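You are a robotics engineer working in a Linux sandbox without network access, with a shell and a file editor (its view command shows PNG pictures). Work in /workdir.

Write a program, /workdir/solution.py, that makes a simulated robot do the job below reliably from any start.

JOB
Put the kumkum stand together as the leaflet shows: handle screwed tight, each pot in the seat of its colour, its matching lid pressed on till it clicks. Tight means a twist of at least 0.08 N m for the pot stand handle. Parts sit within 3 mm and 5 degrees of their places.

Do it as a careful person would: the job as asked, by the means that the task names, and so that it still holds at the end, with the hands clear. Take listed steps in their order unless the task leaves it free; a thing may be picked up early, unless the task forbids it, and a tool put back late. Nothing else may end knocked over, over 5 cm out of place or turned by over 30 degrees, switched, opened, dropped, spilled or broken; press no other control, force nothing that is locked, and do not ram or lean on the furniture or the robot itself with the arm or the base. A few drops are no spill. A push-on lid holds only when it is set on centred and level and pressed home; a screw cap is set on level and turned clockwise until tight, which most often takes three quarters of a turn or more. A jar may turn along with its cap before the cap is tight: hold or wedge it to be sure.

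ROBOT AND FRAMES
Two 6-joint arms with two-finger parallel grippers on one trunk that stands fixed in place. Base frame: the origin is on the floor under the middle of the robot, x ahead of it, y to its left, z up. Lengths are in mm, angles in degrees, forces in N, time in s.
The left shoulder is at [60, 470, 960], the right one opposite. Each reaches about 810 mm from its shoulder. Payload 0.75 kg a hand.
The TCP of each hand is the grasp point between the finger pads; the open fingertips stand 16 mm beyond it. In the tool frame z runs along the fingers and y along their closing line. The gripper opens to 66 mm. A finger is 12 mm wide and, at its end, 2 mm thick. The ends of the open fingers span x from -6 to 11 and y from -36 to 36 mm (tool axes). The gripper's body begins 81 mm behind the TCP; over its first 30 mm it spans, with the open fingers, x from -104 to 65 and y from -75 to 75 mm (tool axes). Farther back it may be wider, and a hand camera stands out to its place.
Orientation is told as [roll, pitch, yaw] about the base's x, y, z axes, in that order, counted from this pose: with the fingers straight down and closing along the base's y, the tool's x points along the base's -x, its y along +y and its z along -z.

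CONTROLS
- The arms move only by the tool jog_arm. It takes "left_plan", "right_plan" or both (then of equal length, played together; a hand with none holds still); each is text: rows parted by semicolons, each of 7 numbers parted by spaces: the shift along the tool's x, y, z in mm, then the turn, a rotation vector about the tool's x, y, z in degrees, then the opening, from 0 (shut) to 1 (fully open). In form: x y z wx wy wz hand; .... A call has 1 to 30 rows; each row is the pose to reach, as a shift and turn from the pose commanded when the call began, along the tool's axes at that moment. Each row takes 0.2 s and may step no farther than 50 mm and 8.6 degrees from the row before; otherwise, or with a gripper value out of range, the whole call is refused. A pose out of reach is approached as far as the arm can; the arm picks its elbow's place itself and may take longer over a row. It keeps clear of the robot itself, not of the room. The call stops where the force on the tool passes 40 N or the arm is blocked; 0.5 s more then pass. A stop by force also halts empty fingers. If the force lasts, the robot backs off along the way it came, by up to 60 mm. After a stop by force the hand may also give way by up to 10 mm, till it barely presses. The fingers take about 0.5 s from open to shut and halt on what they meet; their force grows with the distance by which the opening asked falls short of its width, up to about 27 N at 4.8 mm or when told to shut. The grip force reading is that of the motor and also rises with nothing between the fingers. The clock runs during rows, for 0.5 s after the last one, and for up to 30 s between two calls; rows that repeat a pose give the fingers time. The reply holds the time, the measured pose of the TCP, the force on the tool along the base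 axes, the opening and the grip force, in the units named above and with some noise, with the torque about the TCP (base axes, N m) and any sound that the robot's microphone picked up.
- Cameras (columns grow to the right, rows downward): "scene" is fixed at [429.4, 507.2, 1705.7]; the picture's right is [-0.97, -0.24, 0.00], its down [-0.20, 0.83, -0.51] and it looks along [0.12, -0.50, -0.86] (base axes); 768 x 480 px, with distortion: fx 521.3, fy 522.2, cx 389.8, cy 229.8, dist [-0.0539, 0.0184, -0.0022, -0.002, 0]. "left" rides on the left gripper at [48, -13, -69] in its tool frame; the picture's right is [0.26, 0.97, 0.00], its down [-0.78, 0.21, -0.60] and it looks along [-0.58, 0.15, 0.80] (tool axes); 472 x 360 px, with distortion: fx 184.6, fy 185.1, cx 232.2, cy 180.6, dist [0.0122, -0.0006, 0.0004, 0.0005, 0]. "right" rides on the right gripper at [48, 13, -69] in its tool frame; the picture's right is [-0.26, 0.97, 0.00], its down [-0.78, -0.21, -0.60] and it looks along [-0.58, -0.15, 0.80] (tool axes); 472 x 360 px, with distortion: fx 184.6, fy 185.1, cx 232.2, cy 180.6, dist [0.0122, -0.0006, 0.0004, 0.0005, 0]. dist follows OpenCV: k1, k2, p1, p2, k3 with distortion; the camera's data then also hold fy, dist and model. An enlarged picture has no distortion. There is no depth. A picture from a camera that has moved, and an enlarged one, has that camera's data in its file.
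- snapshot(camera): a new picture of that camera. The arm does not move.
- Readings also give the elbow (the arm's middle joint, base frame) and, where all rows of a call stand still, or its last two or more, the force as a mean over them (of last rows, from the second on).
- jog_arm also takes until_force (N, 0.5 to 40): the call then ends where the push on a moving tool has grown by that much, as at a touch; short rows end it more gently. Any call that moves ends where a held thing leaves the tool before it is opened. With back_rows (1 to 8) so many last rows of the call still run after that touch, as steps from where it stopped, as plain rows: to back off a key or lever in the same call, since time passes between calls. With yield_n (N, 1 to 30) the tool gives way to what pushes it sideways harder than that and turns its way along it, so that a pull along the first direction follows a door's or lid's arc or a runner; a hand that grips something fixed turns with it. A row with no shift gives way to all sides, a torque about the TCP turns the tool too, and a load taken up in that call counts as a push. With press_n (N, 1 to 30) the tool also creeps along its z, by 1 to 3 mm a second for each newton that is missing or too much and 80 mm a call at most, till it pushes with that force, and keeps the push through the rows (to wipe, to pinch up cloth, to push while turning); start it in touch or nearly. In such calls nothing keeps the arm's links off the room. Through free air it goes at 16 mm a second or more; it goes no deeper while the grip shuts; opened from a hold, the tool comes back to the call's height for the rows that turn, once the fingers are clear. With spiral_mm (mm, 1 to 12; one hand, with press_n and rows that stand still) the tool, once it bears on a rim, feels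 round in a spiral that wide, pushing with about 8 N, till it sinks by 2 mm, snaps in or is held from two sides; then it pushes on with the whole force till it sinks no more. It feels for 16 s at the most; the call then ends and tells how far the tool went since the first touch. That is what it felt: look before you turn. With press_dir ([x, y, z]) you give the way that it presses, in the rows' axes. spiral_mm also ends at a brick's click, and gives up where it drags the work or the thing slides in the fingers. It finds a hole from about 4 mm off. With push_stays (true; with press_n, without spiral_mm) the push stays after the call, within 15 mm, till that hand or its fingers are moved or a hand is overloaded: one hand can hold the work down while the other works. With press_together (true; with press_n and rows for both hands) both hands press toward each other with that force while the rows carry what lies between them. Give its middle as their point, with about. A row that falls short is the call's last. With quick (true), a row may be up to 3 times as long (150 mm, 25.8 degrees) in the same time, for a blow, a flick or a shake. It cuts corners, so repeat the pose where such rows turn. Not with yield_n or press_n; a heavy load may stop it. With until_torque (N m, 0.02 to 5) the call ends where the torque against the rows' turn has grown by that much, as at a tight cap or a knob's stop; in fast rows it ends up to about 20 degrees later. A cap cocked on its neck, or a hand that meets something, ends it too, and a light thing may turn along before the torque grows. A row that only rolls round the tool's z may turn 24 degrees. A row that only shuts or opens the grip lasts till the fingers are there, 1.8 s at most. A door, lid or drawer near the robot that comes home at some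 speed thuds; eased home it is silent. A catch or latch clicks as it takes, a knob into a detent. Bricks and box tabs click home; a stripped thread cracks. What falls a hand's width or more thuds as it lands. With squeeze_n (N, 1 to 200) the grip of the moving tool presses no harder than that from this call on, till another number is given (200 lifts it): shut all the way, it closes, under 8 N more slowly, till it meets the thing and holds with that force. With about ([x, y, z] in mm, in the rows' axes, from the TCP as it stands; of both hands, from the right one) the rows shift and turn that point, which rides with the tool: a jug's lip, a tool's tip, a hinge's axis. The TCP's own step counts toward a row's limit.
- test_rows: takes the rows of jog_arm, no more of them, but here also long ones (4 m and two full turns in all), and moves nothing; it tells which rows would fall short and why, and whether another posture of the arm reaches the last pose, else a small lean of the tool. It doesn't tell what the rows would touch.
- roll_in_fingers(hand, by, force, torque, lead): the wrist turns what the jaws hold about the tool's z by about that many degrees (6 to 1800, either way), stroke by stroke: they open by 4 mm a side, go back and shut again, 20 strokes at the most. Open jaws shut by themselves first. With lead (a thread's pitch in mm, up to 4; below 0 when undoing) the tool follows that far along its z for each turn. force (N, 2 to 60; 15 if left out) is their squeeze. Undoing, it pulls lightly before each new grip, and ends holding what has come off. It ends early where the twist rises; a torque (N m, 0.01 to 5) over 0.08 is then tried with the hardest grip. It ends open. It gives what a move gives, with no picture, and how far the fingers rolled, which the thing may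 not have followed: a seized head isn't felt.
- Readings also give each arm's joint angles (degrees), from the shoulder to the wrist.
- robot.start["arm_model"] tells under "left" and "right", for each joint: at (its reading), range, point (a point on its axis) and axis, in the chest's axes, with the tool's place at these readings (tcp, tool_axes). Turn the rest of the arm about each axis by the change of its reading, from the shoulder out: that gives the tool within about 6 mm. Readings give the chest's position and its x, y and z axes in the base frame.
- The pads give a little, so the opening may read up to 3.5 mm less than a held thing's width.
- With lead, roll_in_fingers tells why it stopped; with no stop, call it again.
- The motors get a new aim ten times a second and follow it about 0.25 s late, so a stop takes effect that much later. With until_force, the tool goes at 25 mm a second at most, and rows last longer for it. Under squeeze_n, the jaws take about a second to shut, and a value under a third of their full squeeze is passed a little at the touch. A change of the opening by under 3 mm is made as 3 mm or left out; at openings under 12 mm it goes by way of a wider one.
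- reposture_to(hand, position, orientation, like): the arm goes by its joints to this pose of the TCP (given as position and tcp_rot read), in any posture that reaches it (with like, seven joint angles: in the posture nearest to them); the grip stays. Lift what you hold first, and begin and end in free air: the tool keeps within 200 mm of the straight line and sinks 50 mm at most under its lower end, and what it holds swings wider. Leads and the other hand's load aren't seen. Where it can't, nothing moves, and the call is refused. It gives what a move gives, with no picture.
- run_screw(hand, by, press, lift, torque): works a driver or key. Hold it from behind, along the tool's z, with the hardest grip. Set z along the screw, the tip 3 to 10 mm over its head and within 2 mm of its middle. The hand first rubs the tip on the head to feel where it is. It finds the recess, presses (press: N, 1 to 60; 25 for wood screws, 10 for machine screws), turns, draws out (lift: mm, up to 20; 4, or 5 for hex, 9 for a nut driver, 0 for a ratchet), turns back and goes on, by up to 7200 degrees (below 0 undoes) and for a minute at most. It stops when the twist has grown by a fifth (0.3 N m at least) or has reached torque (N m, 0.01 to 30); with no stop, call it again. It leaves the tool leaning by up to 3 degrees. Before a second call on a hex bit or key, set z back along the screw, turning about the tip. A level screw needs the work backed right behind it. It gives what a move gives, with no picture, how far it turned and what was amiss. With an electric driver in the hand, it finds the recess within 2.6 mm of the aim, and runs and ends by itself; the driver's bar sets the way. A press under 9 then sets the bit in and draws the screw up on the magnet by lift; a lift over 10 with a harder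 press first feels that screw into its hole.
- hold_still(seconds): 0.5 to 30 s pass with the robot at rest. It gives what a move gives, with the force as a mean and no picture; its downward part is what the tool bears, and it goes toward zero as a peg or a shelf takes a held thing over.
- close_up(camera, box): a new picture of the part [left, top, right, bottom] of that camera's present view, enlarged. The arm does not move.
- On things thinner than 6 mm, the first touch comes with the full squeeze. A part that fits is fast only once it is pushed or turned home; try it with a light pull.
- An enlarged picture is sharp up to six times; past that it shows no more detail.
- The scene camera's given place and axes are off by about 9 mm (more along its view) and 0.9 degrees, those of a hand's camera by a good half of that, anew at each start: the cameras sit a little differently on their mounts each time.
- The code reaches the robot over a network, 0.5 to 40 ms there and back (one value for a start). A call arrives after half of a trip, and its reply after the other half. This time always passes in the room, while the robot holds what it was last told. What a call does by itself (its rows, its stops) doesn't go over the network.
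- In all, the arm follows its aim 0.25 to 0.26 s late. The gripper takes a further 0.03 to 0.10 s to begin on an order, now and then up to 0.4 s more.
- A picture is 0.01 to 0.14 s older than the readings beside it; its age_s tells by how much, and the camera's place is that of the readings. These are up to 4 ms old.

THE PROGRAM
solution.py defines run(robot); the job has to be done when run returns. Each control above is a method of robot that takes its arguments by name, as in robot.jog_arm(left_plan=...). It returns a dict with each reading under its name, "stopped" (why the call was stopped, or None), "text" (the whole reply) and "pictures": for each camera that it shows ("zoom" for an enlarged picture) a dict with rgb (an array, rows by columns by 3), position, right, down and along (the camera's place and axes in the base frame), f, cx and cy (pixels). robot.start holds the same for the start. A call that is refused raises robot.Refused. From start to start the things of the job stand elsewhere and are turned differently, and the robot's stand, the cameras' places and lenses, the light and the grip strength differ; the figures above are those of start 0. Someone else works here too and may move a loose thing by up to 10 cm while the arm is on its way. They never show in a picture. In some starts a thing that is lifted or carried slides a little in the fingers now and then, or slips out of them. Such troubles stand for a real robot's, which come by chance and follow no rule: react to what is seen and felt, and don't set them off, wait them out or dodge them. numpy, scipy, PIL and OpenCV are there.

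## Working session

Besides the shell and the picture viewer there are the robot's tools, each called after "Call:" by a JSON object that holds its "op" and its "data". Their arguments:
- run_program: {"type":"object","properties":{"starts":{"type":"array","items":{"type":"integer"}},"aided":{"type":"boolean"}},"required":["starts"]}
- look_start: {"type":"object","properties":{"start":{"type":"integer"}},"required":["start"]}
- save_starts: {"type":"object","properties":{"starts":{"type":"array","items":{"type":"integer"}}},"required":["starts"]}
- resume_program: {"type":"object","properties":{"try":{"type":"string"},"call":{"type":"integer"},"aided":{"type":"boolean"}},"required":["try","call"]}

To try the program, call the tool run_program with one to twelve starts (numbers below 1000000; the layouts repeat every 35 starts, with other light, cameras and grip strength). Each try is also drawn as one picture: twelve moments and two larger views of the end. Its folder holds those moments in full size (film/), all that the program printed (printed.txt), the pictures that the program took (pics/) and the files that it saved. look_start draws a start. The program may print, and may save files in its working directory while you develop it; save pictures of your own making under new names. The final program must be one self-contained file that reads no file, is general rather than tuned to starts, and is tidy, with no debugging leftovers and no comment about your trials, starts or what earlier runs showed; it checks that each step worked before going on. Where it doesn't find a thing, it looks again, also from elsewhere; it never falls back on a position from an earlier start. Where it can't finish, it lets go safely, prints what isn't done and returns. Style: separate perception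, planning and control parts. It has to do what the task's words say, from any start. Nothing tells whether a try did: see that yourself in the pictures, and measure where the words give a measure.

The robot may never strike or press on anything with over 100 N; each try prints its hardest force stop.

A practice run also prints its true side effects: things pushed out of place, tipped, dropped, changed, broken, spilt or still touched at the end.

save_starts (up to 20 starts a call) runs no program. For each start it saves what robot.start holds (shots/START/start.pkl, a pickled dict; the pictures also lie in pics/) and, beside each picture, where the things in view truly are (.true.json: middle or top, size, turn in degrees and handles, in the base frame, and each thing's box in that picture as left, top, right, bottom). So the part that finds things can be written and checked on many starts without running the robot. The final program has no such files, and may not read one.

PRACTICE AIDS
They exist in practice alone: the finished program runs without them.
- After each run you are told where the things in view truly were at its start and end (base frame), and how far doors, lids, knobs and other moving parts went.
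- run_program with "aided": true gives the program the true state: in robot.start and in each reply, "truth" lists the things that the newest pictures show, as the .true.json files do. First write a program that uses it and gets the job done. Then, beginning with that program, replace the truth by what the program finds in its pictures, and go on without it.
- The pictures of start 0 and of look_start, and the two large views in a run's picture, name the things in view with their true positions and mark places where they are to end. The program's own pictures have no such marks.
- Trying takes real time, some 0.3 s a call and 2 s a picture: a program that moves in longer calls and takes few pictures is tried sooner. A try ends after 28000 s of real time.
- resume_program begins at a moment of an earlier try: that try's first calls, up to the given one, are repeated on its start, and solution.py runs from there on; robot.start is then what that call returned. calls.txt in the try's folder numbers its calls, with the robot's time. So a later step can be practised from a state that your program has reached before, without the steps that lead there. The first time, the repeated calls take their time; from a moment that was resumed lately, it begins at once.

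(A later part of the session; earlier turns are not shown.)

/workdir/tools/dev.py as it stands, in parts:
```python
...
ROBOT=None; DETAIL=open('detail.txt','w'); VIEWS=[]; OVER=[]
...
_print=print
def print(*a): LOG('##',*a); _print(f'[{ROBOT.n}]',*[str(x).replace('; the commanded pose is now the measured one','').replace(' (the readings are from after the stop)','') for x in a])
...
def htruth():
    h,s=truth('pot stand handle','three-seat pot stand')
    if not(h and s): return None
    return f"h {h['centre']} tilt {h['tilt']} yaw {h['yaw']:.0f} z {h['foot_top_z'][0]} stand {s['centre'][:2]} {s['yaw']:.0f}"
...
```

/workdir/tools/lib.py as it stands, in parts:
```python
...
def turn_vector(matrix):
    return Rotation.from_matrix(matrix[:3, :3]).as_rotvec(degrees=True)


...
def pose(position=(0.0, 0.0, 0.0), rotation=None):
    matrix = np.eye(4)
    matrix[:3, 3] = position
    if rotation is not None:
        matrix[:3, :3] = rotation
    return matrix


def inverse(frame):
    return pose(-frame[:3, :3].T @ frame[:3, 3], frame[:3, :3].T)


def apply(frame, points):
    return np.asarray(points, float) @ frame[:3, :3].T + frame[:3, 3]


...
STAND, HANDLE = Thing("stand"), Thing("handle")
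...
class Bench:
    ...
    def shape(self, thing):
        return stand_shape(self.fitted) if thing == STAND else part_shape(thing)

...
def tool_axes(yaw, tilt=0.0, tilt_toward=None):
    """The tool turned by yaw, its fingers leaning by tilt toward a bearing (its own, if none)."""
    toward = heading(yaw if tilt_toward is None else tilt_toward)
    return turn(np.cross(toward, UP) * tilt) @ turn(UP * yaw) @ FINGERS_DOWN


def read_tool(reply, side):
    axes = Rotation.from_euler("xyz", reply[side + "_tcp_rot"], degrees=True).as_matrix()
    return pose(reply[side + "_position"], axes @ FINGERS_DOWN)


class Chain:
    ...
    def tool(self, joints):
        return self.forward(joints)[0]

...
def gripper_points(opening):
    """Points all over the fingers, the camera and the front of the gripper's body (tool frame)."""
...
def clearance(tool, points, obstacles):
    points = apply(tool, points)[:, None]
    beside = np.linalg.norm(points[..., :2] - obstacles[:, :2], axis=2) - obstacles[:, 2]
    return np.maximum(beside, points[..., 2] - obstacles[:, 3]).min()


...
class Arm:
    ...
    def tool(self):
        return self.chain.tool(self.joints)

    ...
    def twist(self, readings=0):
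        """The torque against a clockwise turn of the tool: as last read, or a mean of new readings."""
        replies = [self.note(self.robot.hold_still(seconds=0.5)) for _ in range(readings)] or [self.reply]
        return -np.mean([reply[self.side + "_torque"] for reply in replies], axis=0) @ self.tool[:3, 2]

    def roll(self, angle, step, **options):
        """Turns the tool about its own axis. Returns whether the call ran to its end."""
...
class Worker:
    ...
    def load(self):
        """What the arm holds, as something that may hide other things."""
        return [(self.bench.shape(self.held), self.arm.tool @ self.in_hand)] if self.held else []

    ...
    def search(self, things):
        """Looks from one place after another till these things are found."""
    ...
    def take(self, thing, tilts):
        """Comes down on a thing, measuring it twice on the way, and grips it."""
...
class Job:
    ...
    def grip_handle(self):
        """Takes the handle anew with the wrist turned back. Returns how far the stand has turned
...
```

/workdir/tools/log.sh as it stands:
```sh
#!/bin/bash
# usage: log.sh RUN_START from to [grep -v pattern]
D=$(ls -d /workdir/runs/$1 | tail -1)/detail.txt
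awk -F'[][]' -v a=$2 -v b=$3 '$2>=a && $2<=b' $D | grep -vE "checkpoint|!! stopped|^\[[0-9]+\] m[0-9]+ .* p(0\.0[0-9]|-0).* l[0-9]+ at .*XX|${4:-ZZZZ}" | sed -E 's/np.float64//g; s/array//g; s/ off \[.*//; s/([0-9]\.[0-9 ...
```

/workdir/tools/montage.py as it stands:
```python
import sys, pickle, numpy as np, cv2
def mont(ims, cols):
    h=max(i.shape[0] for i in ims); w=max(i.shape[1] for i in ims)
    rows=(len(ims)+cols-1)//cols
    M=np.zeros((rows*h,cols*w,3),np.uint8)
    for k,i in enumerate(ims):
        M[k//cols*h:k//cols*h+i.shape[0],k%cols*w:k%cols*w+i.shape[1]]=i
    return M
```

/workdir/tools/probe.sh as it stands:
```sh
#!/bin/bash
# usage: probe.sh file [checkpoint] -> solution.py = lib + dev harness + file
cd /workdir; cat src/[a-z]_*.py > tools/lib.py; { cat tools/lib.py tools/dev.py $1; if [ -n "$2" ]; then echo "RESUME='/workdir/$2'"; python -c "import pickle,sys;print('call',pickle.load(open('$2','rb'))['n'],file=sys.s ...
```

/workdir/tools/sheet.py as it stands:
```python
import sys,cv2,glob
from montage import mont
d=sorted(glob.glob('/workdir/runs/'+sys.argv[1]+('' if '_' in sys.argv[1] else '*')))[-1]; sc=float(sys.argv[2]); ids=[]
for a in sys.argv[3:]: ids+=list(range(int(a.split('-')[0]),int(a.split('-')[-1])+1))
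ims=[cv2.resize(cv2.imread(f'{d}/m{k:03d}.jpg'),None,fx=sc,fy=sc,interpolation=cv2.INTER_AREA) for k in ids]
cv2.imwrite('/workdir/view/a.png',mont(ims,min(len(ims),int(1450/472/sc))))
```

```bash
cd /workdir && W=150 tools/log.sh 035_start9 455 584 "route|grasp|settle|grip |record|survey|park|expect| stand s" | cut -c1-140 | grep -v "r23 s0\.[0-3]" | head -70
```

```text
[460] lower beyond -3.6 rest 3.5 err [0.3 0.6 -3.5 0.2 -0.1 0.2]
[461] lower beyond 4.0 rest 2.5 err [-0.1 -1.1 -2.5 -0.1 -0. -0.1]
[462] press 10 [302.2 47.8 818.5] [-3.33, -4.47, 11.19]
[463] !! heard: snap
[463] press 16 [301.7 48.4 817.3] [-4.55, -6.97, 16.12]
[464] press 1 [301.3 46.6 817.2] [-3.13, -5.34, 4.52]
[464] > let_go 
[468] > confirm the yellow lid
[470] m155 yellow r23 s0.84 p0.53 l230 at [299.3 47.1 783.5] d [-0.4 0.5 3.1 -0.7 -0.3 -0. ]
[470] m156 yellow r23 s0.83 p0.53 l233 at [299.3 47. 783.3] d [-0.4 0.4 2.9 -0.8 -0.3 -0.1]
[475] m158 yellow r23 s0.91 p0.26 l217 at [297.8 47.6 781.3] d [0.1 -0.8 0.8 1. -0.6 0. ]
[475] m159 yellow r23 s0.91 p0.26 l217 at [297.8 47.6 781.3] d [0.1 -0.8 0.8 0.9 -0.5 0. ]
[479] m161 yellow r23 s0.89 p0.27 l215 at [296.6 46.9 780.5] d [0.2 -0.6 0.9 1.1 0.7 0. ]
[479] m162 yellow r23 s0.89 p0.27 l215 at [296.6 46.9 780.5] d [0.2 -0.6 0.9 1.1 0.7 0. ]
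[483] m164 yellow r23 s0.87 p0.28 l223 at [298.7 47.5 780.4] d [0.2 -0.4 0.4 0.2 -0.9 0. ]
[483] m165 yellow r23 s0.87 p0.28 l223 at [298.7 47.5 780.4] d [0.2 -0.4 0.4 0.2 -0.9 0. ]
[483] ## Trouble: the yellow lid is not seen in its place
[483] > free_hand 
[487] > press_lid the yellow lid
[487] > bring_stand 
[487] > search ['yellow lid']
[490] m166 yellow r23 s0.78 p0.54 l181 at [298.4 51.3 776.6] d [-15. -41.6 31.6 -0.6 -2.3 -0.1]
[490] m167 yellow r23 s0.55 p0.09 l59 at [343.9 -4.2 744.8] d [3.4 16.9 -0.2 1.3 1.6 -0.2]
[490] m168 yellow r23 s0.43 p0.06 l62 at [416.9 59.5 739.2] d [4.5 8.6 -5.8 2.1 -0.1 -0.1]
[491] m170 yellow r23 s0.88 p0.60 l227 at [296.4 49.2 779.8] d [-2. -2.1 3.2 1.9 0.7 -1. ]
[491] > pick_up the yellow lid
[491] > take the yellow lid
[495] m171 yellow r23 s0.89 p0.39 l232 at [296.9 47.8 780.6] d [0.4 -1.4 0.8 0.1 2.3 0.4]
[497] m172 yellow r23 s0.89 p0.37 l226 at [296.6 47.4 780.7] d [-0.2 -0.4 0.1 -0. 0.1 0. ]
[506] m173 yellow r23 s0.87 p0.30 l134 at [9.5 0.7 38.9] d [-0. 0.5 -0.4 -0.2 -0.9 0.2]
[506] > offer 
[508] m174 yellow r23 s0.91 p0.40 l132 at [9.4 0.3 38. ] d [-0.1 -0.5 -0.9 1.2 -0.9 -0.7]
[512] m176 yellow r23 s0.91 p0.41 l130 at [9.4 0.2 38.1] d [0. -0.1 0.1 0.2 0.1 -0.1]
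[522] lower beyond -3.6 rest 9.2 err [-2.1 -0.5 -9.2 -0.3 0.1 -0.2]
[523] lower beyond 4.0 rest 1.3 err [-1. -1.8 -1.3 -0.2 0.3 -0.6]
[524] press 10 [302.9 48.8 820.2] [-3.95, -9.0, 11.0]
[525] press 16 [302.4 49.2 820.1] [-3.53, -6.93, 15.46]
[526] press 22 [302.8 49.8 819.9] [-3.32, -5.7, 21.71]
[527] press 27 [303.2 51.1 817. ] [-3.96, -7.6, 24.11]
[528] press 30 [303.8 51.6 815.5] [-4.74, -9.16, 30.62]
[529] press 1 [302.4 47.6 814.8] [-2.49, -5.7, 6.29]
[530] > offer 
[533] m178 yellow r23 s0.91 p0.40 l115 at [8.7 -0.3 31.3] d [-0.8 -0.5 -6.8 0.7 -1.4 -0.4]
[539] m180 yellow r23 s0.88 p0.52 l114 at [8.7 -0.2 31.3] d [-0. 0.1 -0. -0.1 -0. 0.1]
[544] lower beyond -3.6 rest 6.0 err [0. 0.2 -6. -0. -0.1 -0. ]
[545] lower beyond 4.0 rest 2.6 err [1. -0.2 -2.6 0.5 0.2 0. ]
[546] press 10 [302.7 47.9 814.4] [-4.0, -8.36, 10.28]
[547] press 16 [302.9 48.7 814.2] [-3.5, -6.46, 16.1]
[548] press 22 [302.8 49. 814.1] [-3.88, -6.96, 21.53]
[549] press 27 [302.8 49.4 813.9] [-5.54, -10.31, 26.3]
[550] press 30 [302.8 49.7 814.1] [-6.09, -11.11, 30.26]
[551] press 1 [302.2 48.5 814.5] [-3.26, -6.42, 5.56]
[552] > offer 
[555] m182 yellow r23 s0.85 p0.40 l119 at [9. -0.4 31.3] d [0.3 -0.1 -0.1 1.1 0.1 -0.6]
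[561] m184 yellow r23 s0.87 p0.46 l116 at [8.9 -0.3 31.2] d [-0. 0.1 -0.1 0.7 -0.4 -0.4]
[568] lower beyond -3.6 rest 8.7 err [-0.2 -2.7 -8.7 -0.4 0.4 -0. ]
[569] lower beyond 4.0 rest 9.1 err [-0.8 -4.7 -9.1 -1.2 0.7 -0.5]
[570] press 10 [306.1 49.5 821.6] [-3.37, -6.67, 11.12]
[571] press 16 [306.3 49.9 821.4] [-2.21, -3.42, 15.88]
[572] press 22 [306.7 50.8 821.3] [-2.2, -3.91, 21.15]
[573] press 27 [307.3 51.6 821.5] [-2.45, -4.54, 26.62]
[574] press 30 [307.7 52.1 821.4] [-2.45, -4.81, 30.11]
[575] press 1 [305.5 46.6 821.5] [-2.63, -5.32, 6.98]
[576] ## Trouble: the yellow lid does not click
[576] > free_hand 
[578] > set_down [270. -220. 740.]
[582] ## Trouble: the right arm stopped: stopped in row 4 (right hand): the force on the tool passed its limit at 55 N (the readings are fro
[582] > free_hand 
[584] > set_down [270. -340. 740.]
```

```bash
cd /workdir && W=130 tools/log.sh 035_start11 84 112 "route|record" | cut -c1-150; echo; W=130 tools/log.sh 035_start3 96 130 "route|record|grasp" | cut -c1-150 | head -30; cd tools; python sheet.py 035_start11 0.7 85 86 87 88
```

```text
[84] m85 None r12 s0.83 p0.25 l193 at [12.8 -0.9 66.4] d [0.1 0.1 -0.1 -0.1 0.1 0.1]
[85] m86 stand s0.81 p0.83 l1140 at [306.3 10.6 739.9] d [0.1 0.1 0.4 -0.1 -0.1 0.1]
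[89] settle [0.3 -1.5 -0.6 -0.2 0. -0.2]
[93] settle [-0.7 0.1 -1.2 0. -0. 0.1]
[94] lower beyond -9.0 rest 10.5 err [0.3 -0.8 -10.5 0. 0.1 -0.2]
[95] lower beyond 4.0 rest 4.2 err [0.6 -0.5 -4.2 -0.1 0.1 -0.2]
[95] > let_go 
[97] grip 50.0 0.1
[99] grip 65.9 0.1
[99] > screw_handle 
[99] > take the stand
[99] grasp (([306. , 10.9, 825.3]), 0, ([62.9, 46.1, 63.4, -0. , 70.5, -0. ]))
[101] grip 65.9 0.1
[102] m87 stand s0.67 p0.83 l1524 at [307. 9.7 740.3] d [0.8 -1. 0.3 -0.9 0.2 -0.3]
[102] grasp (([307.1, 11.5, 825.6]), 0, ([62.8, 46.3, 62.9, -0. , 70.8, 0. ]))
[104] m88 stand s0.63 p0.80 l1362 at [306.2 10.7 739.7] d [-0.8 0.4 -0.5 0.2 -0.1 0.1]
[105] grip 50.0 0.2
[108] settle [0.1 -0.8 -0. 0.1 -0.2 0. ]
[109] grip 23.8 32.9
[110] press 6 [308.2 17.9 826.4] [1.51, 2.54, 4.29]
[112] press 1 [317.2 12.8 825.2] [-1.12, -1.73, 2.47]

[96] m101 stand s0.64 p0.68 l1188 at [323.6 -4.2 741.5] d [-1.2 2.4 1.3 -0.4 -1. -0.6]
[100] settle [-0. -0.5 -0.5 0. 0.1 -0.2]
[101] m102 None r12 s0.82 p0.25 l217 at [13. 1.9 66. ] d [0.1 0. 0.1 -0. 0.2 0. ]
[102] m103 stand s0.69 p0.70 l1166 at [324.3 -3.5 740.7] d [-0.2 0.6 0.2 0.1 -0.2 0. ]
[106] settle [-0.3 -0.4 0.8 -0.1 -0.1 0.1]
[107] settle [0.4 -0.2 -0.9 0.2 0. -0.2]
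[108] lower beyond -9.0 rest 9.9 err [0.8 -0.1 -9.9 0.2 -0. 0.1]
[109] lower beyond 4.0 rest 3.9 err [0.9 -0.9 -3.9 -0.2 0. -0. ]
[109] > let_go 
[111] grip 49.8 0.1
[113] grip 65.7 0.1
[113] > screw_handle 
[113] > take the stand
[115] grip 65.7 0.0
[116] m104 stand s0.53 p0.79 l1680 at [327.1 -7. 741.5] d [2.9 -3.2 1.2 -1.4 0. -0.6]
[118] m105 stand s0.54 p0.65 l1600 at [326.1 -5. 740.2] d [-0.8 0.5 -0.8 0. -0. 0.1]
[119] grip 49.8 0.0
[123] settle [-0.1 0.4 -0.1 0. -0. -0.2]
[124] grip 23.9 28.0
[125] press 6 [326. 2.8 826.2] [1.89, 4.73, 4.97]
[127] press 1 [331.9 -2.4 824.1] [-0.01, 0.0, 3.06]
[129] grip 49.8 0.1
```

View /workdir/view/a.png

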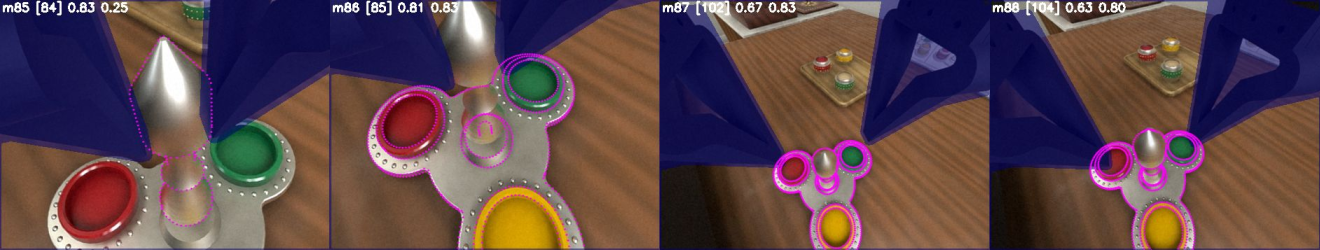

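```bash
cd /workdir && python - <<'EOF'
import cv2,numpy as np
ims=[]
for f in('runs/035_start11/m087.jpg','runs/035_start11/m088.jpg','runs/035_start3/m104.jpg','runs/035_start3/m105.jpg'):
    im=cv2.imread(f); h,w=im.shape[:2]; ims.append(cv2.resize(im[int(h*.48):,int(w*.3):int(w*.7)],None,fx=1.8,fy=1.8,interpolation=cv2.INTER_CUBIC))
cv2.imwrite('view/a.png',np.hstack(ims))
EOF
```

```text
(no output)
```

View /workdir/view/a.png

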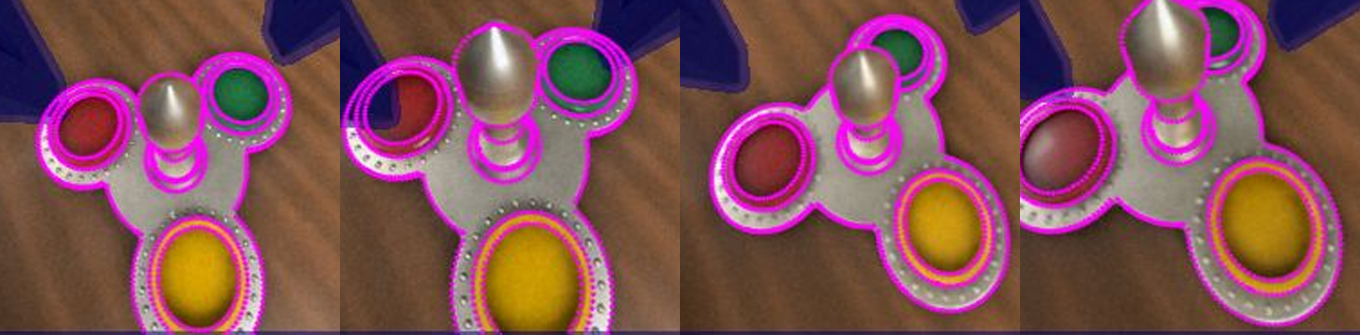

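```bash
cd /workdir && cat > tools/p8.py <<'EOF'
def probe(j):
    w=j.worker; b=w.bench; a=w.arm
    w.take(STAND,[0]); _print('taken',a.tool[:3,3],htruth())
    for k in range(3):
        a.roll(50,14); _print(round(a.wrist),a.tool[:3,3],htruth())
    for n in range(2):
        j.grip_handle(); _print('re',a.tool[:3,3],htruth())
        for k in range(3):
            a.roll(105,14); _print(round(a.wrist),a.tool[:3,3],round(a.twist(),2),htruth())
EOF
tools/probe.sh tools/p8.py runs/036_start11/ck_set.pkl
```

```text
call 98
```

Call:
{"op": "resume_program", "data": {"try": "036_start11", "call": 98, "aided": true}}

```text
start 11: the program ran to its end; ended at 228 s after 53 calls; force stops 0; side effects: pot handle is still touched; picture: runs/037_start11/film.png
truly, at the start (base frame, mm): three-seat pot stand middle [528.0, -17.0, 754.0], turned -86.0 degrees; red powder pot middle [481.0, 243.0, 762.0], turned -93.0 degrees; yellow powder pot middle [559.0, 238.0, 762.0], turned -93.0 degrees; green powder pot middle [476.0, 153.0, 762.0], turned -93.0 degrees; pot stand handle middle [579.0, -307.0, 791.0], turned -96.0 degrees; red pot lid middle [502.0, -299.0, 763.0], turned -96.0 degrees; yellow pot lid middle [511.0, -209.0, 763.0], turned -96.0 degrees; green pot lid middle [589.0, -218.0, 763.0], turned -96.0 degrees; pot lid tray middle [544.0, -258.0, 748.0], turned -96.0 degrees; powder pot tray middle [517.0, 195.0, 746.0], turned -93.0 degrees
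truly, at the end (base frame, mm): three-seat pot stand middle [291.0, 10.0, 754.0], turned 113.0 degrees; red powder pot middle [481.0, 243.0, 762.0], turned -93.0 degrees; yellow powder pot middle [559.0, 238.0, 762.0], turned -93.0 degrees; green powder pot middle [476.0, 153.0, 762.0], turned -93.0 degrees; pot stand handle middle [303.0, 15.0, 805.0], turned -113.0 degrees; red pot lid middle [499.0, -298.0, 763.0], turned -97.0 degrees; yellow pot lid middle [510.0, -209.0, 763.0], turned -97.0 degrees; green pot lid middle [587.0, -218.0, 763.0], turned -97.0 degrees; powder pot tray middle [517.0, 195.0, 746.0], turned -93.0 degrees; pot lid tray middle [542.0, -258.0, 748.0], turned -97.0 degrees
taken [305.2  14.1 825.4] h [306.0, 16.0, 807.0] tilt 0 yaw -55 z 761.0 stand [320.0, 16.0] -88
50 [306.2  13.2 825.4] h [306.0, 16.0, 807.0] tilt 0 yaw -105 z 761.0 stand [320.0, 16.0] -88
100 [306.1  11.9 824.9] h [307.0, 16.0, 807.0] tilt 0 yaw -155 z 761.0 stand [320.0, 16.0] -88
150 [305.3  11.9 825. ] h [307.0, 17.0, 807.0] tilt 1 yaw 155 z 761.0 stand [320.0, 16.0] -88
re [304.9  14.4 827.5] h [306.0, 16.0, 806.0] tilt 0 yaw 156 z 760.0 stand [320.0, 16.0] -88
-55 [304.8  12.4 827.8] 0.01 h [307.0, 16.0, 806.0] tilt 0 yaw 50 z 760.0 stand [320.0, 17.0] -88
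50 [302.2  13.6 827.3] 0.01 h [306.0, 16.0, 806.0] tilt 1 yaw -54 z 760.0 stand [319.0, 16.0] -89
155 [301.7  14.  827. ] 0.03 h [304.0, 15.0, 806.0] tilt 1 yaw -159 z 759.0 stand [317.0, 14.0] -90
re [301.1  13.6 828.7] h [303.0, 15.0, 805.0] tilt 0 yaw -159 z 759.0 stand [317.0, 15.0] -90
-55 [300.4  13.  828.8] 0.05 h [303.0, 16.0, 805.0] tilt 0 yaw 97 z 759.0 stand [316.0, 12.0] -110
50 [299.7  13.  828.6] 0.01 h [304.0, 16.0, 805.0] tilt 0 yaw -9 z 759.0 stand [312.0, 5.0] -143
155 [300.1  13.7 828.7] 0.01 h [303.0, 15.0, 805.0] tilt 0 yaw -113 z 759.0 stand [291.0, 10.0] 113
[151] real 56
```

```bash
cd /workdir && W=130 tools/log.sh 035_start8 488 530 "route|record|settle" | cut -c1-150 | grep -v "r23 s0\.[0-3]" | head -30;  W=130 tools/log.sh 035_start8 50 66 "route|record|settle"|head -20; W=130 tools/log.sh 035_start9 62 80 "route|record|settle" | head -20
```

```text
[493] grip 12.2 28.7
[495] m195 red r23 s0.92 p0.84 l124 at [4.7 0.2 36. ] d [-0.3 -0.3 -1.3 0.5 -0.6 -0.3]
[495] > offer 
[501] m197 red r23 s0.51 p0.42 l108 at [0.3 -0.1 37.4] d [-4.4 -0.3 1.4 0.2 -7.7 0. ]
[501] m199 red r23 s0.51 p0.44 l109 at [-0.7 0.4 37.2] d [0. 0.1 0.8 -0.4 2. -0.1]
[501] m201 red r23 s0.42 p0.38 l118 at [-6.8 0.9 41.8] d [-0.5 0.6 6.2 0.4 0.3 0.3]
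[501] ## Trouble: the red lid is not seen in the fingers
[501] > free_hand 
[503] > set_down [270. -260. 740.]
[510] lower beyond -7.9 rest 8.4 err [-3.1 -1.8 -8.4 -0.9 0.3 -0.2]
[511] lower beyond -1.9 rest 5.2 err [-3.7 -1.8 -5.2 -0.5 0.9 -0.1]
[512] ## Trouble: the right arm stopped: stopped in row 7 (right hand): the force on the tool passed its limit at 40 N (the readin
[512] > free_hand 
[514] > set_down [270. -360. 740.]
[521] lower beyond -10.3 rest 8.5 err [1.3 1.1 -8.5 -0.4 -0.3 -0.4]
[522] lower beyond -4.3 rest 4.6 err [-5. -2.5 -4.6 -0.6 0.3 -0.8]
[523] lower beyond 1.7 rest 4.2 err [-4.7 -2.3 -4.2 -0.5 0.8 -0.7]
[523] > let_go 
[525] grip 36.4 0.0
[527] grip 65.9 0.0
[527] > press_lid the red lid
[527] > bring_stand 
[527] > pick_up the red lid
[527] > take the red lid
[527] grasp False
[527] ## Trouble: the red lid is out of reach
[527] > free_hand 
[529] grip 65.9 0.1
[50] m85 None r12 s0.39 p0.25 l228 at [466.3 307.4 755.8] d [-10.7 -2.6 10.8 -0.6 -0.9 0.4]
[50] m86 None r12 s0.38 p0.25 l296 at [646.5 242.9 751.2] d [-22.5 -4.1 6.2 -2.8 -0.2 -0. ]
[50] m87 None r12 s0.28 p0.25 l301 at [637.1 216.9 754.7] d [-19.9 -3.1 9.7 -1.9 -3.5 -0.2]
[50] m88 None r12 s0.19 p0.25 l220 at [404.1 101.2 751.4] d [-3.9 4.2 6.4 -0.8 -0.8 0. ]
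[51] m89 None r12 s0.17 p0.25 l293 at [651.9 244.4 751.5] d [5.3 1.5 0.3 0.3 0.7 -0.4]
[51] > survey ['handle'] [510. -240. 745.]
[51] > park 
[56] m90 None r12 s0.27 p0.25 l224 at [453.2 -256.8 755. ] d [-2.8 -7.8 10. 0.9 -2.1 0.1]
[56] m91 None r12 s0.51 p0.25 l301 at [572.3 -248.4 747.2] d [-3.7 -2.4 2.2 0.9 0.2 0. ]
[56] m92 None r12 s0.30 p0.25 l251 at [707.3 -239.1 754. ] d [-15.7 -8.1 9. 0.9 -0.5 0.1]
[56] m93 None r12 s0.47 p0.25 l259 at [650.5 -168. 763.3] d [-30.5 -27. 18.3 1.9 2.6 -0.1]
[57] m94 None r12 s0.75 p0.25 l301 at [569.7 -246.6 748.4] d [-2.5 1.8 1.2 1.8 1.8 0.2]
[57] > park 
[59] grasp False
[59] > bring_stand 
[59] > carry_stand 
[59] > take the stand
[59] grasp (([517.7, 18.2, 776.4]), 20, ([44.6, 60.1, 48. , 0. , 51.9, -0.1]))
[62] grip 65.9 0.1
[63] m95 stand s0.44 p0.78 l1090 at [495.6 29.4 736.5] d [-22.3 11.6 -3.8 -2.4 -2.2 13.2]
[62] m65 stand s0.80 p0.80 l1656 at [318. 14.9 740.3] d [-0.2 -0.9 0.3 -0.2 0.1 0.9]
[62] m66 stand s0.80 p0.80 l1654 at [318. 14.9 740.2] d [-0.3 -0.5 0.2 -0.2 0.1 1.9]
[63] m67 stand s0.87 p0.78 l1668 at [317.9 14.7 741. ] d [-0.1 -0.2 0.8 -0.1 0.1 0. ]
[63] > pick_up the handle
[63] > take the handle
[63] grasp (([592.3, -294.3, 812. ]), 12, ([18.3, 43.2, 72.6, -0. , 52.2, 0. ]))
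[66] grip 65.9 0.2
[67] m68 None r12 s0.79 p0.25 l305 at [593.9 -296.8 744.6] d [1.2 -2.2 1.2 0.6 0.2 -0.1]
[67] grasp (([593.9, -297.2, 813. ]), 12, ([17.9, 43.3, 72.3, 0. , 52.5, -0.1]))
[69] m69 None r12 s0.80 p0.25 l254 at [595.6 -298.8 744.4] d [1.5 -2. 0.1 -0. 0.1 0. ]
[70] grip 50.0 0.0
[74] grip 24.1 33.2
[76] m70 None r12 s0.76 p0.25 l193 at [14.3 0.4 66.6] d [0.8 0. 0.6 0.1 0.1 -0.1]
[76] > offer 
[77] ## Trouble: the right arm stopped: stopped in row 4 (right hand): the held thing left the tool; the commanded pose is now the
[77] > free_hand 
[79] grip 20.0 0.2
```

```bash
cd /workdir && sed -n '/^def locate_in_hand/,/^def is_home/p' src/c_vision.py; sed -n '/^def search_near/,/^def /p' src/c_vision.py;  sed -n '/^def measure/,/^def /p' src/c_vision.py; cd tools; python sheet.py 035_start8 0.7 195 197 199 201
```

```text
def locate_in_hand(view, shape, expected):
    """From a view given in the tool's frame: a held part, which may have slid or swung."""
    sightings = []
    for swing, reach in ((0, 6), (0, 14), (12, 8), (-12, 8), (24, 8), (-24, 8)):
        guess = turned_about(expected, UP * 10, turn([0, swing, 0]))
        near = search_near(view, shape, guess, reach, depth=reach / 150, level=False)
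        sightings.append(measure(view, shape, near, guess, [4, 1, 3, 2, 4, 4]))
        if sightings[-1].support > 0.65 and not swing:
            break
    return max(sightings, key=merit)


def is_home(frame, place, slack=1.0):
def search_near(view, shape, frame, reach, others=(), spin=0.0, depth=0.06, level=True):
    """The best match within reach (mm, across the line of sight) and spin (degrees), coarse to fine.
    With level, the shape is expected to have kept its height rather than its distance."""
    for step in (np.clip(reach / 9, 1.0, 1.4 if shape.is_round else 4.0), 0.7):
        middle = apply(frame, UP * shape.height / 2)
        sight = unit(middle - view.eye)
        across = unit(np.cross(sight, view.camera[:3, 1]))
        far = depth * np.linalg.norm(middle - view.eye)
        sideways = np.array([across, np.cross(sight, across)])
        sideways -= level * np.outer(sideways[:, 2], sight) / min(sight[2], -0.5)
        amounts = grid(steps(reach, step), steps(reach, step), np.linspace(-far, far, 5))
        shifts = amounts @ np.vstack([sideways, sight])
        field = view.edge_field(step * view.pixels_per_mm(middle))
        turned = [frame @ pose(rotation=turn(UP * angle)) for angle in steps(spin, max(1.5 * step, spin / 40))]
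        scores = np.array([match_scores(view, field, shape, each, shifts, others) for each in turned])
        scores -= 0.04 * (amounts[:, 2] / far) ** 2
        best_turn, best_shift = np.unravel_index(scores.argmax(), scores.shape)
        frame = shifted(turned[best_turn], shifts[best_shift])
        reach, spin, depth = 1.2 * step, min(spin, max(0.7 * step, spin / 70)), depth / 3
    return frame


def scan(view, shape, around, reach, count):
def measure(view, shape, frame, prior, doubt, others=(), reaches=SNAP_REACHES):
    """The shape's pose in all six degrees of freedom, from a close guess."""
    spacing = 1.2 if shape.is_round else 2.0
    frame, support, count = snap_to_edges(
        [view], lambda each, at: seen_outline(each, shape, at, spacing, others), frame, prior, doubt, reaches,
        UP * shape.height / 2)
    paint = paint_scores(view, *seen_skin(view, shape, frame, others), np.zeros((1, 3)))[0]
    return Sighting(frame, support, count * spacing, paint)


def locate_fingers(view, opening):
```

View /workdir/view/a.png

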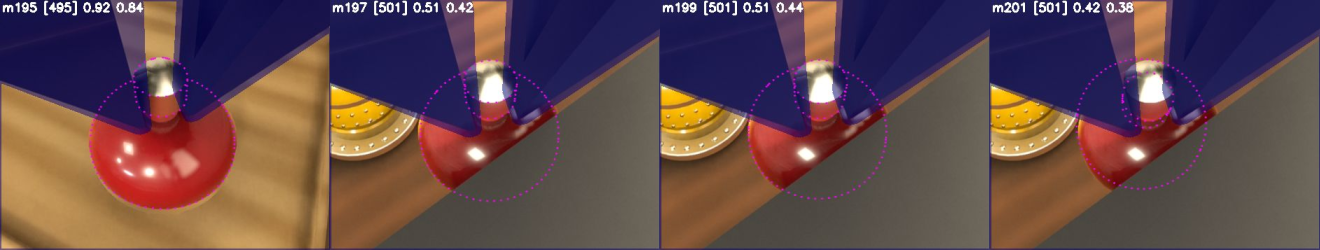

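```bash
cd /workdir && python - <<'EOF'
import pickle,numpy as np
np.set_printoptions(suppress=True,precision=1)
V=pickle.load(open('runs/035_start8/views.pkl','rb'))
for v in V:
    if 496<=v['n']<=502: print(v['n'],v['side'],'tool',v['tool'][:3,3],'z',v['tool'][:3,2]*10,'cam',(v['tool']@v['mount'])[:3,3],'stand',v['poses'][('stand',None)][:3,3])
EOF
W=200 tools/log.sh 035_start8 495 501 "m19|m20"; ls runs/035_start8/pics | tail -3; grep -n "^50[01]\|^ *50[01]" runs/035_start8/calls.txt | cut -c1-150; ls runs/035_start8/film | head -3
```

```text
501 right tool [215.9 -71.5 838.8] z [ 0.9 -0.7 -9.9] cam [176.  -33.5 899.2] stand [328.1  -6.7 739.8]
[495] > offer 
[495] route [[494, -237, 808], [266, -115, 846], [220, -69, 846], [259, 33, 846], [303, 41, 846]] 0.1s
[501] ## Trouble: the red lid is not seen in the fingers
[501] > free_hand 
775_zoom.png
776_zoom.json
776_zoom.png
500:500 779.2 s jog_arm
501:501 779.2 s close_up
00_0s.png
01_35s.png
02_89s.png
```

```bash
cd /workdir && cat > tools/raw.py <<'EOF'
import cv2
def run(robot):
    print(robot.start['text'][:900])
    d=robot.snapshot(camera='scene'); cv2.imwrite('scene_x.png',d['pictures']['scene']['rgb'][:,:,::-1])
    d=robot.snapshot(camera='right'); cv2.imwrite('right_x.png',d['pictures']['right']['rgb'][:,:,::-1])
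EOF
cp tools/raw.py solution.py
```

```text
(no output)
```

Call:
{"op": "resume_program", "data": {"try": "035_start8", "call": 499}}

```text
start 8: the program ran to its end; ended at 779 s after 2 calls; force stops 0; side effects: red pot lid is still touched; picture: runs/038_start8/film.png
truly, at the start (base frame, mm): three-seat pot stand middle [513.0, 33.0, 754.0], turned -92.0 degrees; red powder pot middle [475.0, 294.0, 762.0], turned -93.0 degrees; yellow powder pot middle [553.0, 290.0, 762.0], turned -93.0 degrees; green powder pot middle [470.0, 204.0, 762.0], turned -93.0 degrees; pot stand handle middle [561.0, -237.0, 791.0], turned -98.0 degrees; red pot lid middle [484.0, -226.0, 763.0], turned -98.0 degrees; yellow pot lid middle [496.0, -137.0, 763.0], turned -98.0 degrees; green pot lid middle [573.0, -147.0, 763.0], turned -98.0 degrees; pot lid tray middle [528.0, -187.0, 748.0], turned -98.0 degrees; powder pot tray middle [510.0, 247.0, 746.0], turned -93.0 degrees; kumkum stand leaflet middle [760.0, 3.0, 873.0], turned -83.0 degrees
truly, at the end (base frame, mm): three-seat pot stand middle [317.0, 5.0, 754.0], turned -91.0 degrees; red powder pot middle [278.0, 52.0, 768.0], turned -154.0 degrees; yellow powder pot middle [276.0, -40.0, 768.0], turned -38.0 degrees; green powder pot middle [357.0, 4.0, 768.0], turned 118.0 degrees; pot stand handle middle [304.0, 5.0, 803.0], turned -69.0 degrees; red pot lid middle [196.0, -63.0, 820.0], turned -154.0 degrees; yellow pot lid middle [276.0, -40.0, 797.0], turned -83.0 degrees; green pot lid middle [357.0, 4.0, 797.0], turned 21.0 degrees; powder pot tray middle [511.0, 247.0, 746.0], turned -93.0 degrees; pot lid tray middle [527.0, -187.0, 748.0], turned -98.0 degrees
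clock: 778.5
left_position: [360.3, 340.4, 929.7]
left_tcp_rot: [-4.1, -9.1, 5.0]
left_ft_force: [-0.8, -0.1, -0.4]
left_torque: [-0.04, -0.02, 0.01]
left_grip_width: 65.9
left_grasp_force: 0.1
left_joint angles: [23.8, -6.3, 0.0, 123.7, -1.0, 52.7, 29.0]
left_elbow: [84.1, 459.0, 1265.1]
right_position: [200.5, -75.2, 840.5]
right_tcp_rot: [-4.2, -3.2, -29.2]
right_ft_force: [2.0, -7.2, 1.4]
right_torque: [-0.01, -0.16, 0.09]
right_grip_width: 12.2
right_grasp_force: 29.2
right_joint angles: [71.5, 25.9, 0.0, 97.4, -2.6, 61.4, 102.2]
right_elbow: [118.1, -295.2, 1204.1]
right hand out of reach, approached as far as the arm can: row 1 (row 1: the arm would meet the robot's body; short by 23.0 mm and 1.0 degrees)
right joints allow a turn about the tool's z of: [0.0, -50.0]
chest position: [-0.1, -0.1, 959.9]
chest axes: [[1.0, 0.0, 0.0], [0.0, 1.0, 0.0], [0.0, 0.0, 1.0]]
```

```bash
cd /workdir && python - <<'EOF'
import cv2,numpy as np
a=cv2.imread('runs/038_start8/scene_x.png');b=cv2.imread('runs/038_start8/right_x.png')
cv2.imwrite('view/a.png',np.hstack([a[:400,130:700],cv2.resize(b,(524,400))]))
EOF
grep -l "would meet" runs/0*/*.txt | head
```

```text
runs/038_start8/printed.txt
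```

View /workdir/view/a.png

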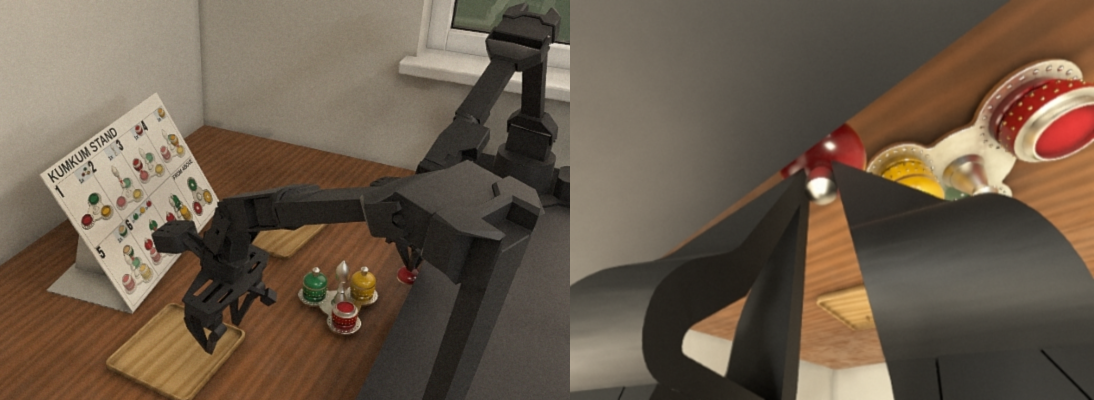

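```bash
cd /workdir && cat > tools/p9.py <<'EOF'
import re
def probe(j):
    w=j.worker; a=w.arms[1]; back=inverse(read_tool(ROBOT.start,'right')); P=gripper_points(66); first=True
    for y in (-250,-150,-50):
      for z in (790,840,890,950):
        out=[]
        for yaw,tilt in ((0,0),(45,0),(90,0),(45,20)):
            xs=list(range(320,170,-6)); tools=[pose([330,y,z+60],tool_axes(yaw,tilt))]+[pose([x,y,z],tool_axes(yaw,tilt)) for x in xs]
            plan=';'.join(' '.join(f'{v:.2f}' for v in [*(back@t)[:3,3],*turn_vector(back@t),1]) for t in tools)
            try: t=ROBOT.test_rows(right_plan=plan)['text']
            except ROBOT.Refused as e: t=str(e); 
            m=re.search(r'row (\d+)[^;\n]*?body',t)
            if m and first: _print(t[:400]); first=False
            if m:
                T=tools[int(m.group(1))-1]; Q=apply(T,P); k=Q[:,0].argmin(); out.append(f'{T[0,3]:.0f}{Q[k].round().astype(int)}')
            else: out.append('-')
        _print(y,z,*out)
EOF
tools/probe.sh tools/p9.py
```

```text
(no output)
```

Call:
{"op": "run_program", "data": {"starts": [8]}}

```text
start 8: the program ran to its end; ended at 2 s after 48 calls; force stops 0; side effects: none; picture: runs/039_start8/film.png
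truly, at the start (base frame, mm): three-seat pot stand middle [513.0, 33.0, 754.0], turned -92.0 degrees; red powder pot middle [475.0, 294.0, 762.0], turned -93.0 degrees; yellow powder pot middle [553.0, 290.0, 762.0], turned -93.0 degrees; green powder pot middle [470.0, 204.0, 762.0], turned -93.0 degrees; pot stand handle middle [561.0, -237.0, 791.0], turned -98.0 degrees; red pot lid middle [484.0, -226.0, 763.0], turned -98.0 degrees; yellow pot lid middle [496.0, -137.0, 763.0], turned -98.0 degrees; green pot lid middle [573.0, -147.0, 763.0], turned -98.0 degrees; pot lid tray middle [528.0, -187.0, 748.0], turned -98.0 degrees; powder pot tray middle [510.0, 247.0, 746.0], turned -93.0 degrees; kumkum stand leaflet middle [760.0, 3.0, 873.0], turned -83.0 degrees
truly, at the end (base frame, mm): three-seat pot stand middle [513.0, 33.0, 754.0], turned -92.0 degrees; red powder pot middle [475.0, 294.0, 762.0], turned -93.0 degrees; yellow powder pot middle [553.0, 290.0, 762.0], turned -93.0 degrees; green powder pot middle [470.0, 204.0, 762.0], turned -93.0 degrees; pot stand handle middle [561.0, -237.0, 791.0], turned -98.0 degrees; red pot lid middle [484.0, -226.0, 763.0], turned -98.0 degrees; yellow pot lid middle [496.0, -137.0, 763.0], turned -98.0 degrees; green pot lid middle [573.0, -147.0, 763.0], turned -98.0 degrees; pot lid tray middle [528.0, -187.0, 748.0], turned -98.0 degrees; powder pot tray middle [510.0, 247.0, 746.0], turned -93.0 degrees; kumkum stand leaflet middle [760.0, 3.0, 873.0], turned -83.0 degrees
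right hand would fall short: row 23, 24, 25, 26 (row 23: the arm would meet the robot's body; short by 4.0 mm and 0.0 degrees; no clear posture reaches the last pose from here)
-250 790 194[ 129 -280  852] 224[ 125 -243  871] 224[ 149 -161  871] 242[ 126 -260  844]
-250 840 176[ 111 -280  902] 200[ 101 -243  921] 206[ 131 -161  921] 200[  84 -260  894]
-250 890 - - - -
-250 950 - - - -
-150 790 188[ 123 -180  852] 224[ 125 -143  871] 224[149 -61 871] 242[ 126 -160  844]
-150 840 176[ 111 -180  902] 200[ 101 -143  921] 206[131 -61 921] 200[  84 -160  894]
-150 890 - - - -
-150 950 - - - -
-50 790 188[123 -80 852] 224[125 -43 871] 224[149  39 871] 242[126 -60 844]
-50 840 176[111 -80 902] 200[101 -43 921] 206[131  39 921] 200[ 84 -60 894]
-50 890 - - - -
-50 950 - - - -
[48] real 5
```

```bash
cd /workdir && cat > tools/t_body.py <<'EOF'
exec(open('/workdir/tools/lib.py').read())
D=[(790,0,0,188),(790,45,0,224),(790,90,0,224),(790,45,20,242),(840,0,0,176),(840,45,0,200),(840,90,0,206),(840,45,20,200),(890,0,0,170),(890,90,0,170),(890,45,20,170)]
for op in(66,12):
  for front,top in((160,845),(170,845),(170,860),(180,845),(180,860)):
    print(op,front,top,[round(clearance(pose([x+3,-100,z],tool_axes(yaw,tilt)),gripper_points(op),np.array([[front-5000,0,5000,top]]))) for z,yaw,tilt,x in D])
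EOF
python tools/t_body.py; cat tools/t_plan.py
```

```text
66 160 845 [4, 4, 4, -1, 7, 4, 5, 3, 29, 29, 27]
66 170 845 [-6, -5, -4, -3, 0, -1, 0, -4, 29, 29, 27]
66 170 860 [-8, -8, -7, -16, -4, -6, -5, -10, 14, 14, 12]
66 180 845 [-13, -11, -11, -13, -10, -10, -10, -10, 29, 29, 27]
66 180 860 [-16, -15, -14, -16, -13, -14, -14, -17, 14, 14, 12]
12 160 845 [4, 7, 26, -1, 8, 18, 23, 14, 29, 29, 27]
12 170 845 [-6, 7, 18, -3, 0, 11, 18, 5, 29, 29, 27]
12 170 860 [-8, -8, 11, -16, -4, 7, 13, -1, 14, 14, 12]
12 180 845 [-13, 4, 10, -13, -10, 3, 11, 2, 29, 29, 27]
12 180 860 [-16, -8, 8, -16, -12, -2, 7, -6, 14, 14, 12]
import pickle,json,glob,sys
sys.path.insert(0,'/workdir/tools')
from lib import *
rng=np.random.default_rng(0); bad=0; T={}
names={'three-seat pot stand':STAND,'pot stand handle':HANDLE,**{f'{c} powder pot':Thing('pot',c) for c in COLOURS},**{f'{c} pot lid':Thing('lid',c) for c in COLOURS}}
for i in range(35):
    d=pickle.load(open(f'/workdir/shots/{i}/start.pkl','rb')); C=[Chain(d,s) for s in('left','right')]; b=Bench()
    for f in glob.glob(f'/workdir/shots/{i}/**/*.true.json',recursive=True):
        j=json.load(open(f)); j=j if isinstance(j,list) else next(v for v in j.values() if isinstance(v,list))
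        for t in j:
            n=t.get('name') or t.get('what')
            if n in names:
                m=np.array(t['centre'],float)+[12,0,0]
                b.enter(names[n],pose([m[0]-13,m[1],740]) if names[n]==STAND else pose([m[0],m[1],745]))
    for th in [STAND]+PARTS:
        if th not in b.poses: continue
        c=min(C,key=lambda c:level_distance(c.shoulder,b.poses[th][:3,3]))
        g=plan_grasp(c,b,th,range(16,50,4) if th==STAND else placeable_tilts(c,b,th) or range(12,42,4))
        if g is None: print(i,th,'no grasp',b.poses[th][:3,3]); 
        else: T.setdefault(th.kind,[]).append(round(angle_between(g[:3,2],-UP)))
        if th==STAND:
            if g is not None: assert all(c.posture(t) is not None for t in plan_carry(c,b,g))
            b.enter(STAND,pose(WORK_SPOT+np.r_[rng.uniform(-28,28,2),0],turn(UP*(rng.uniform(-20,20)+120*rng.integers(3))))); continue
        ih=inverse(g)@b.poses[th]; b.remove(th)
        if STAND in b.poses and plan_placing(c,b,th,ih,b.place(th)) is None and plan_placing(c,b,th,ih,b.place(th),View(d['pictures']['left'],np.eye(4))) is None: print(i,th,'no placing',T[th.kind][-1],b.place(th)[:3,3].round())
        b.fitted+=(th,)*(STAND in b.poses)
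print({k:(min(v),max(v),len(v)) for k,v in T.items()})
```

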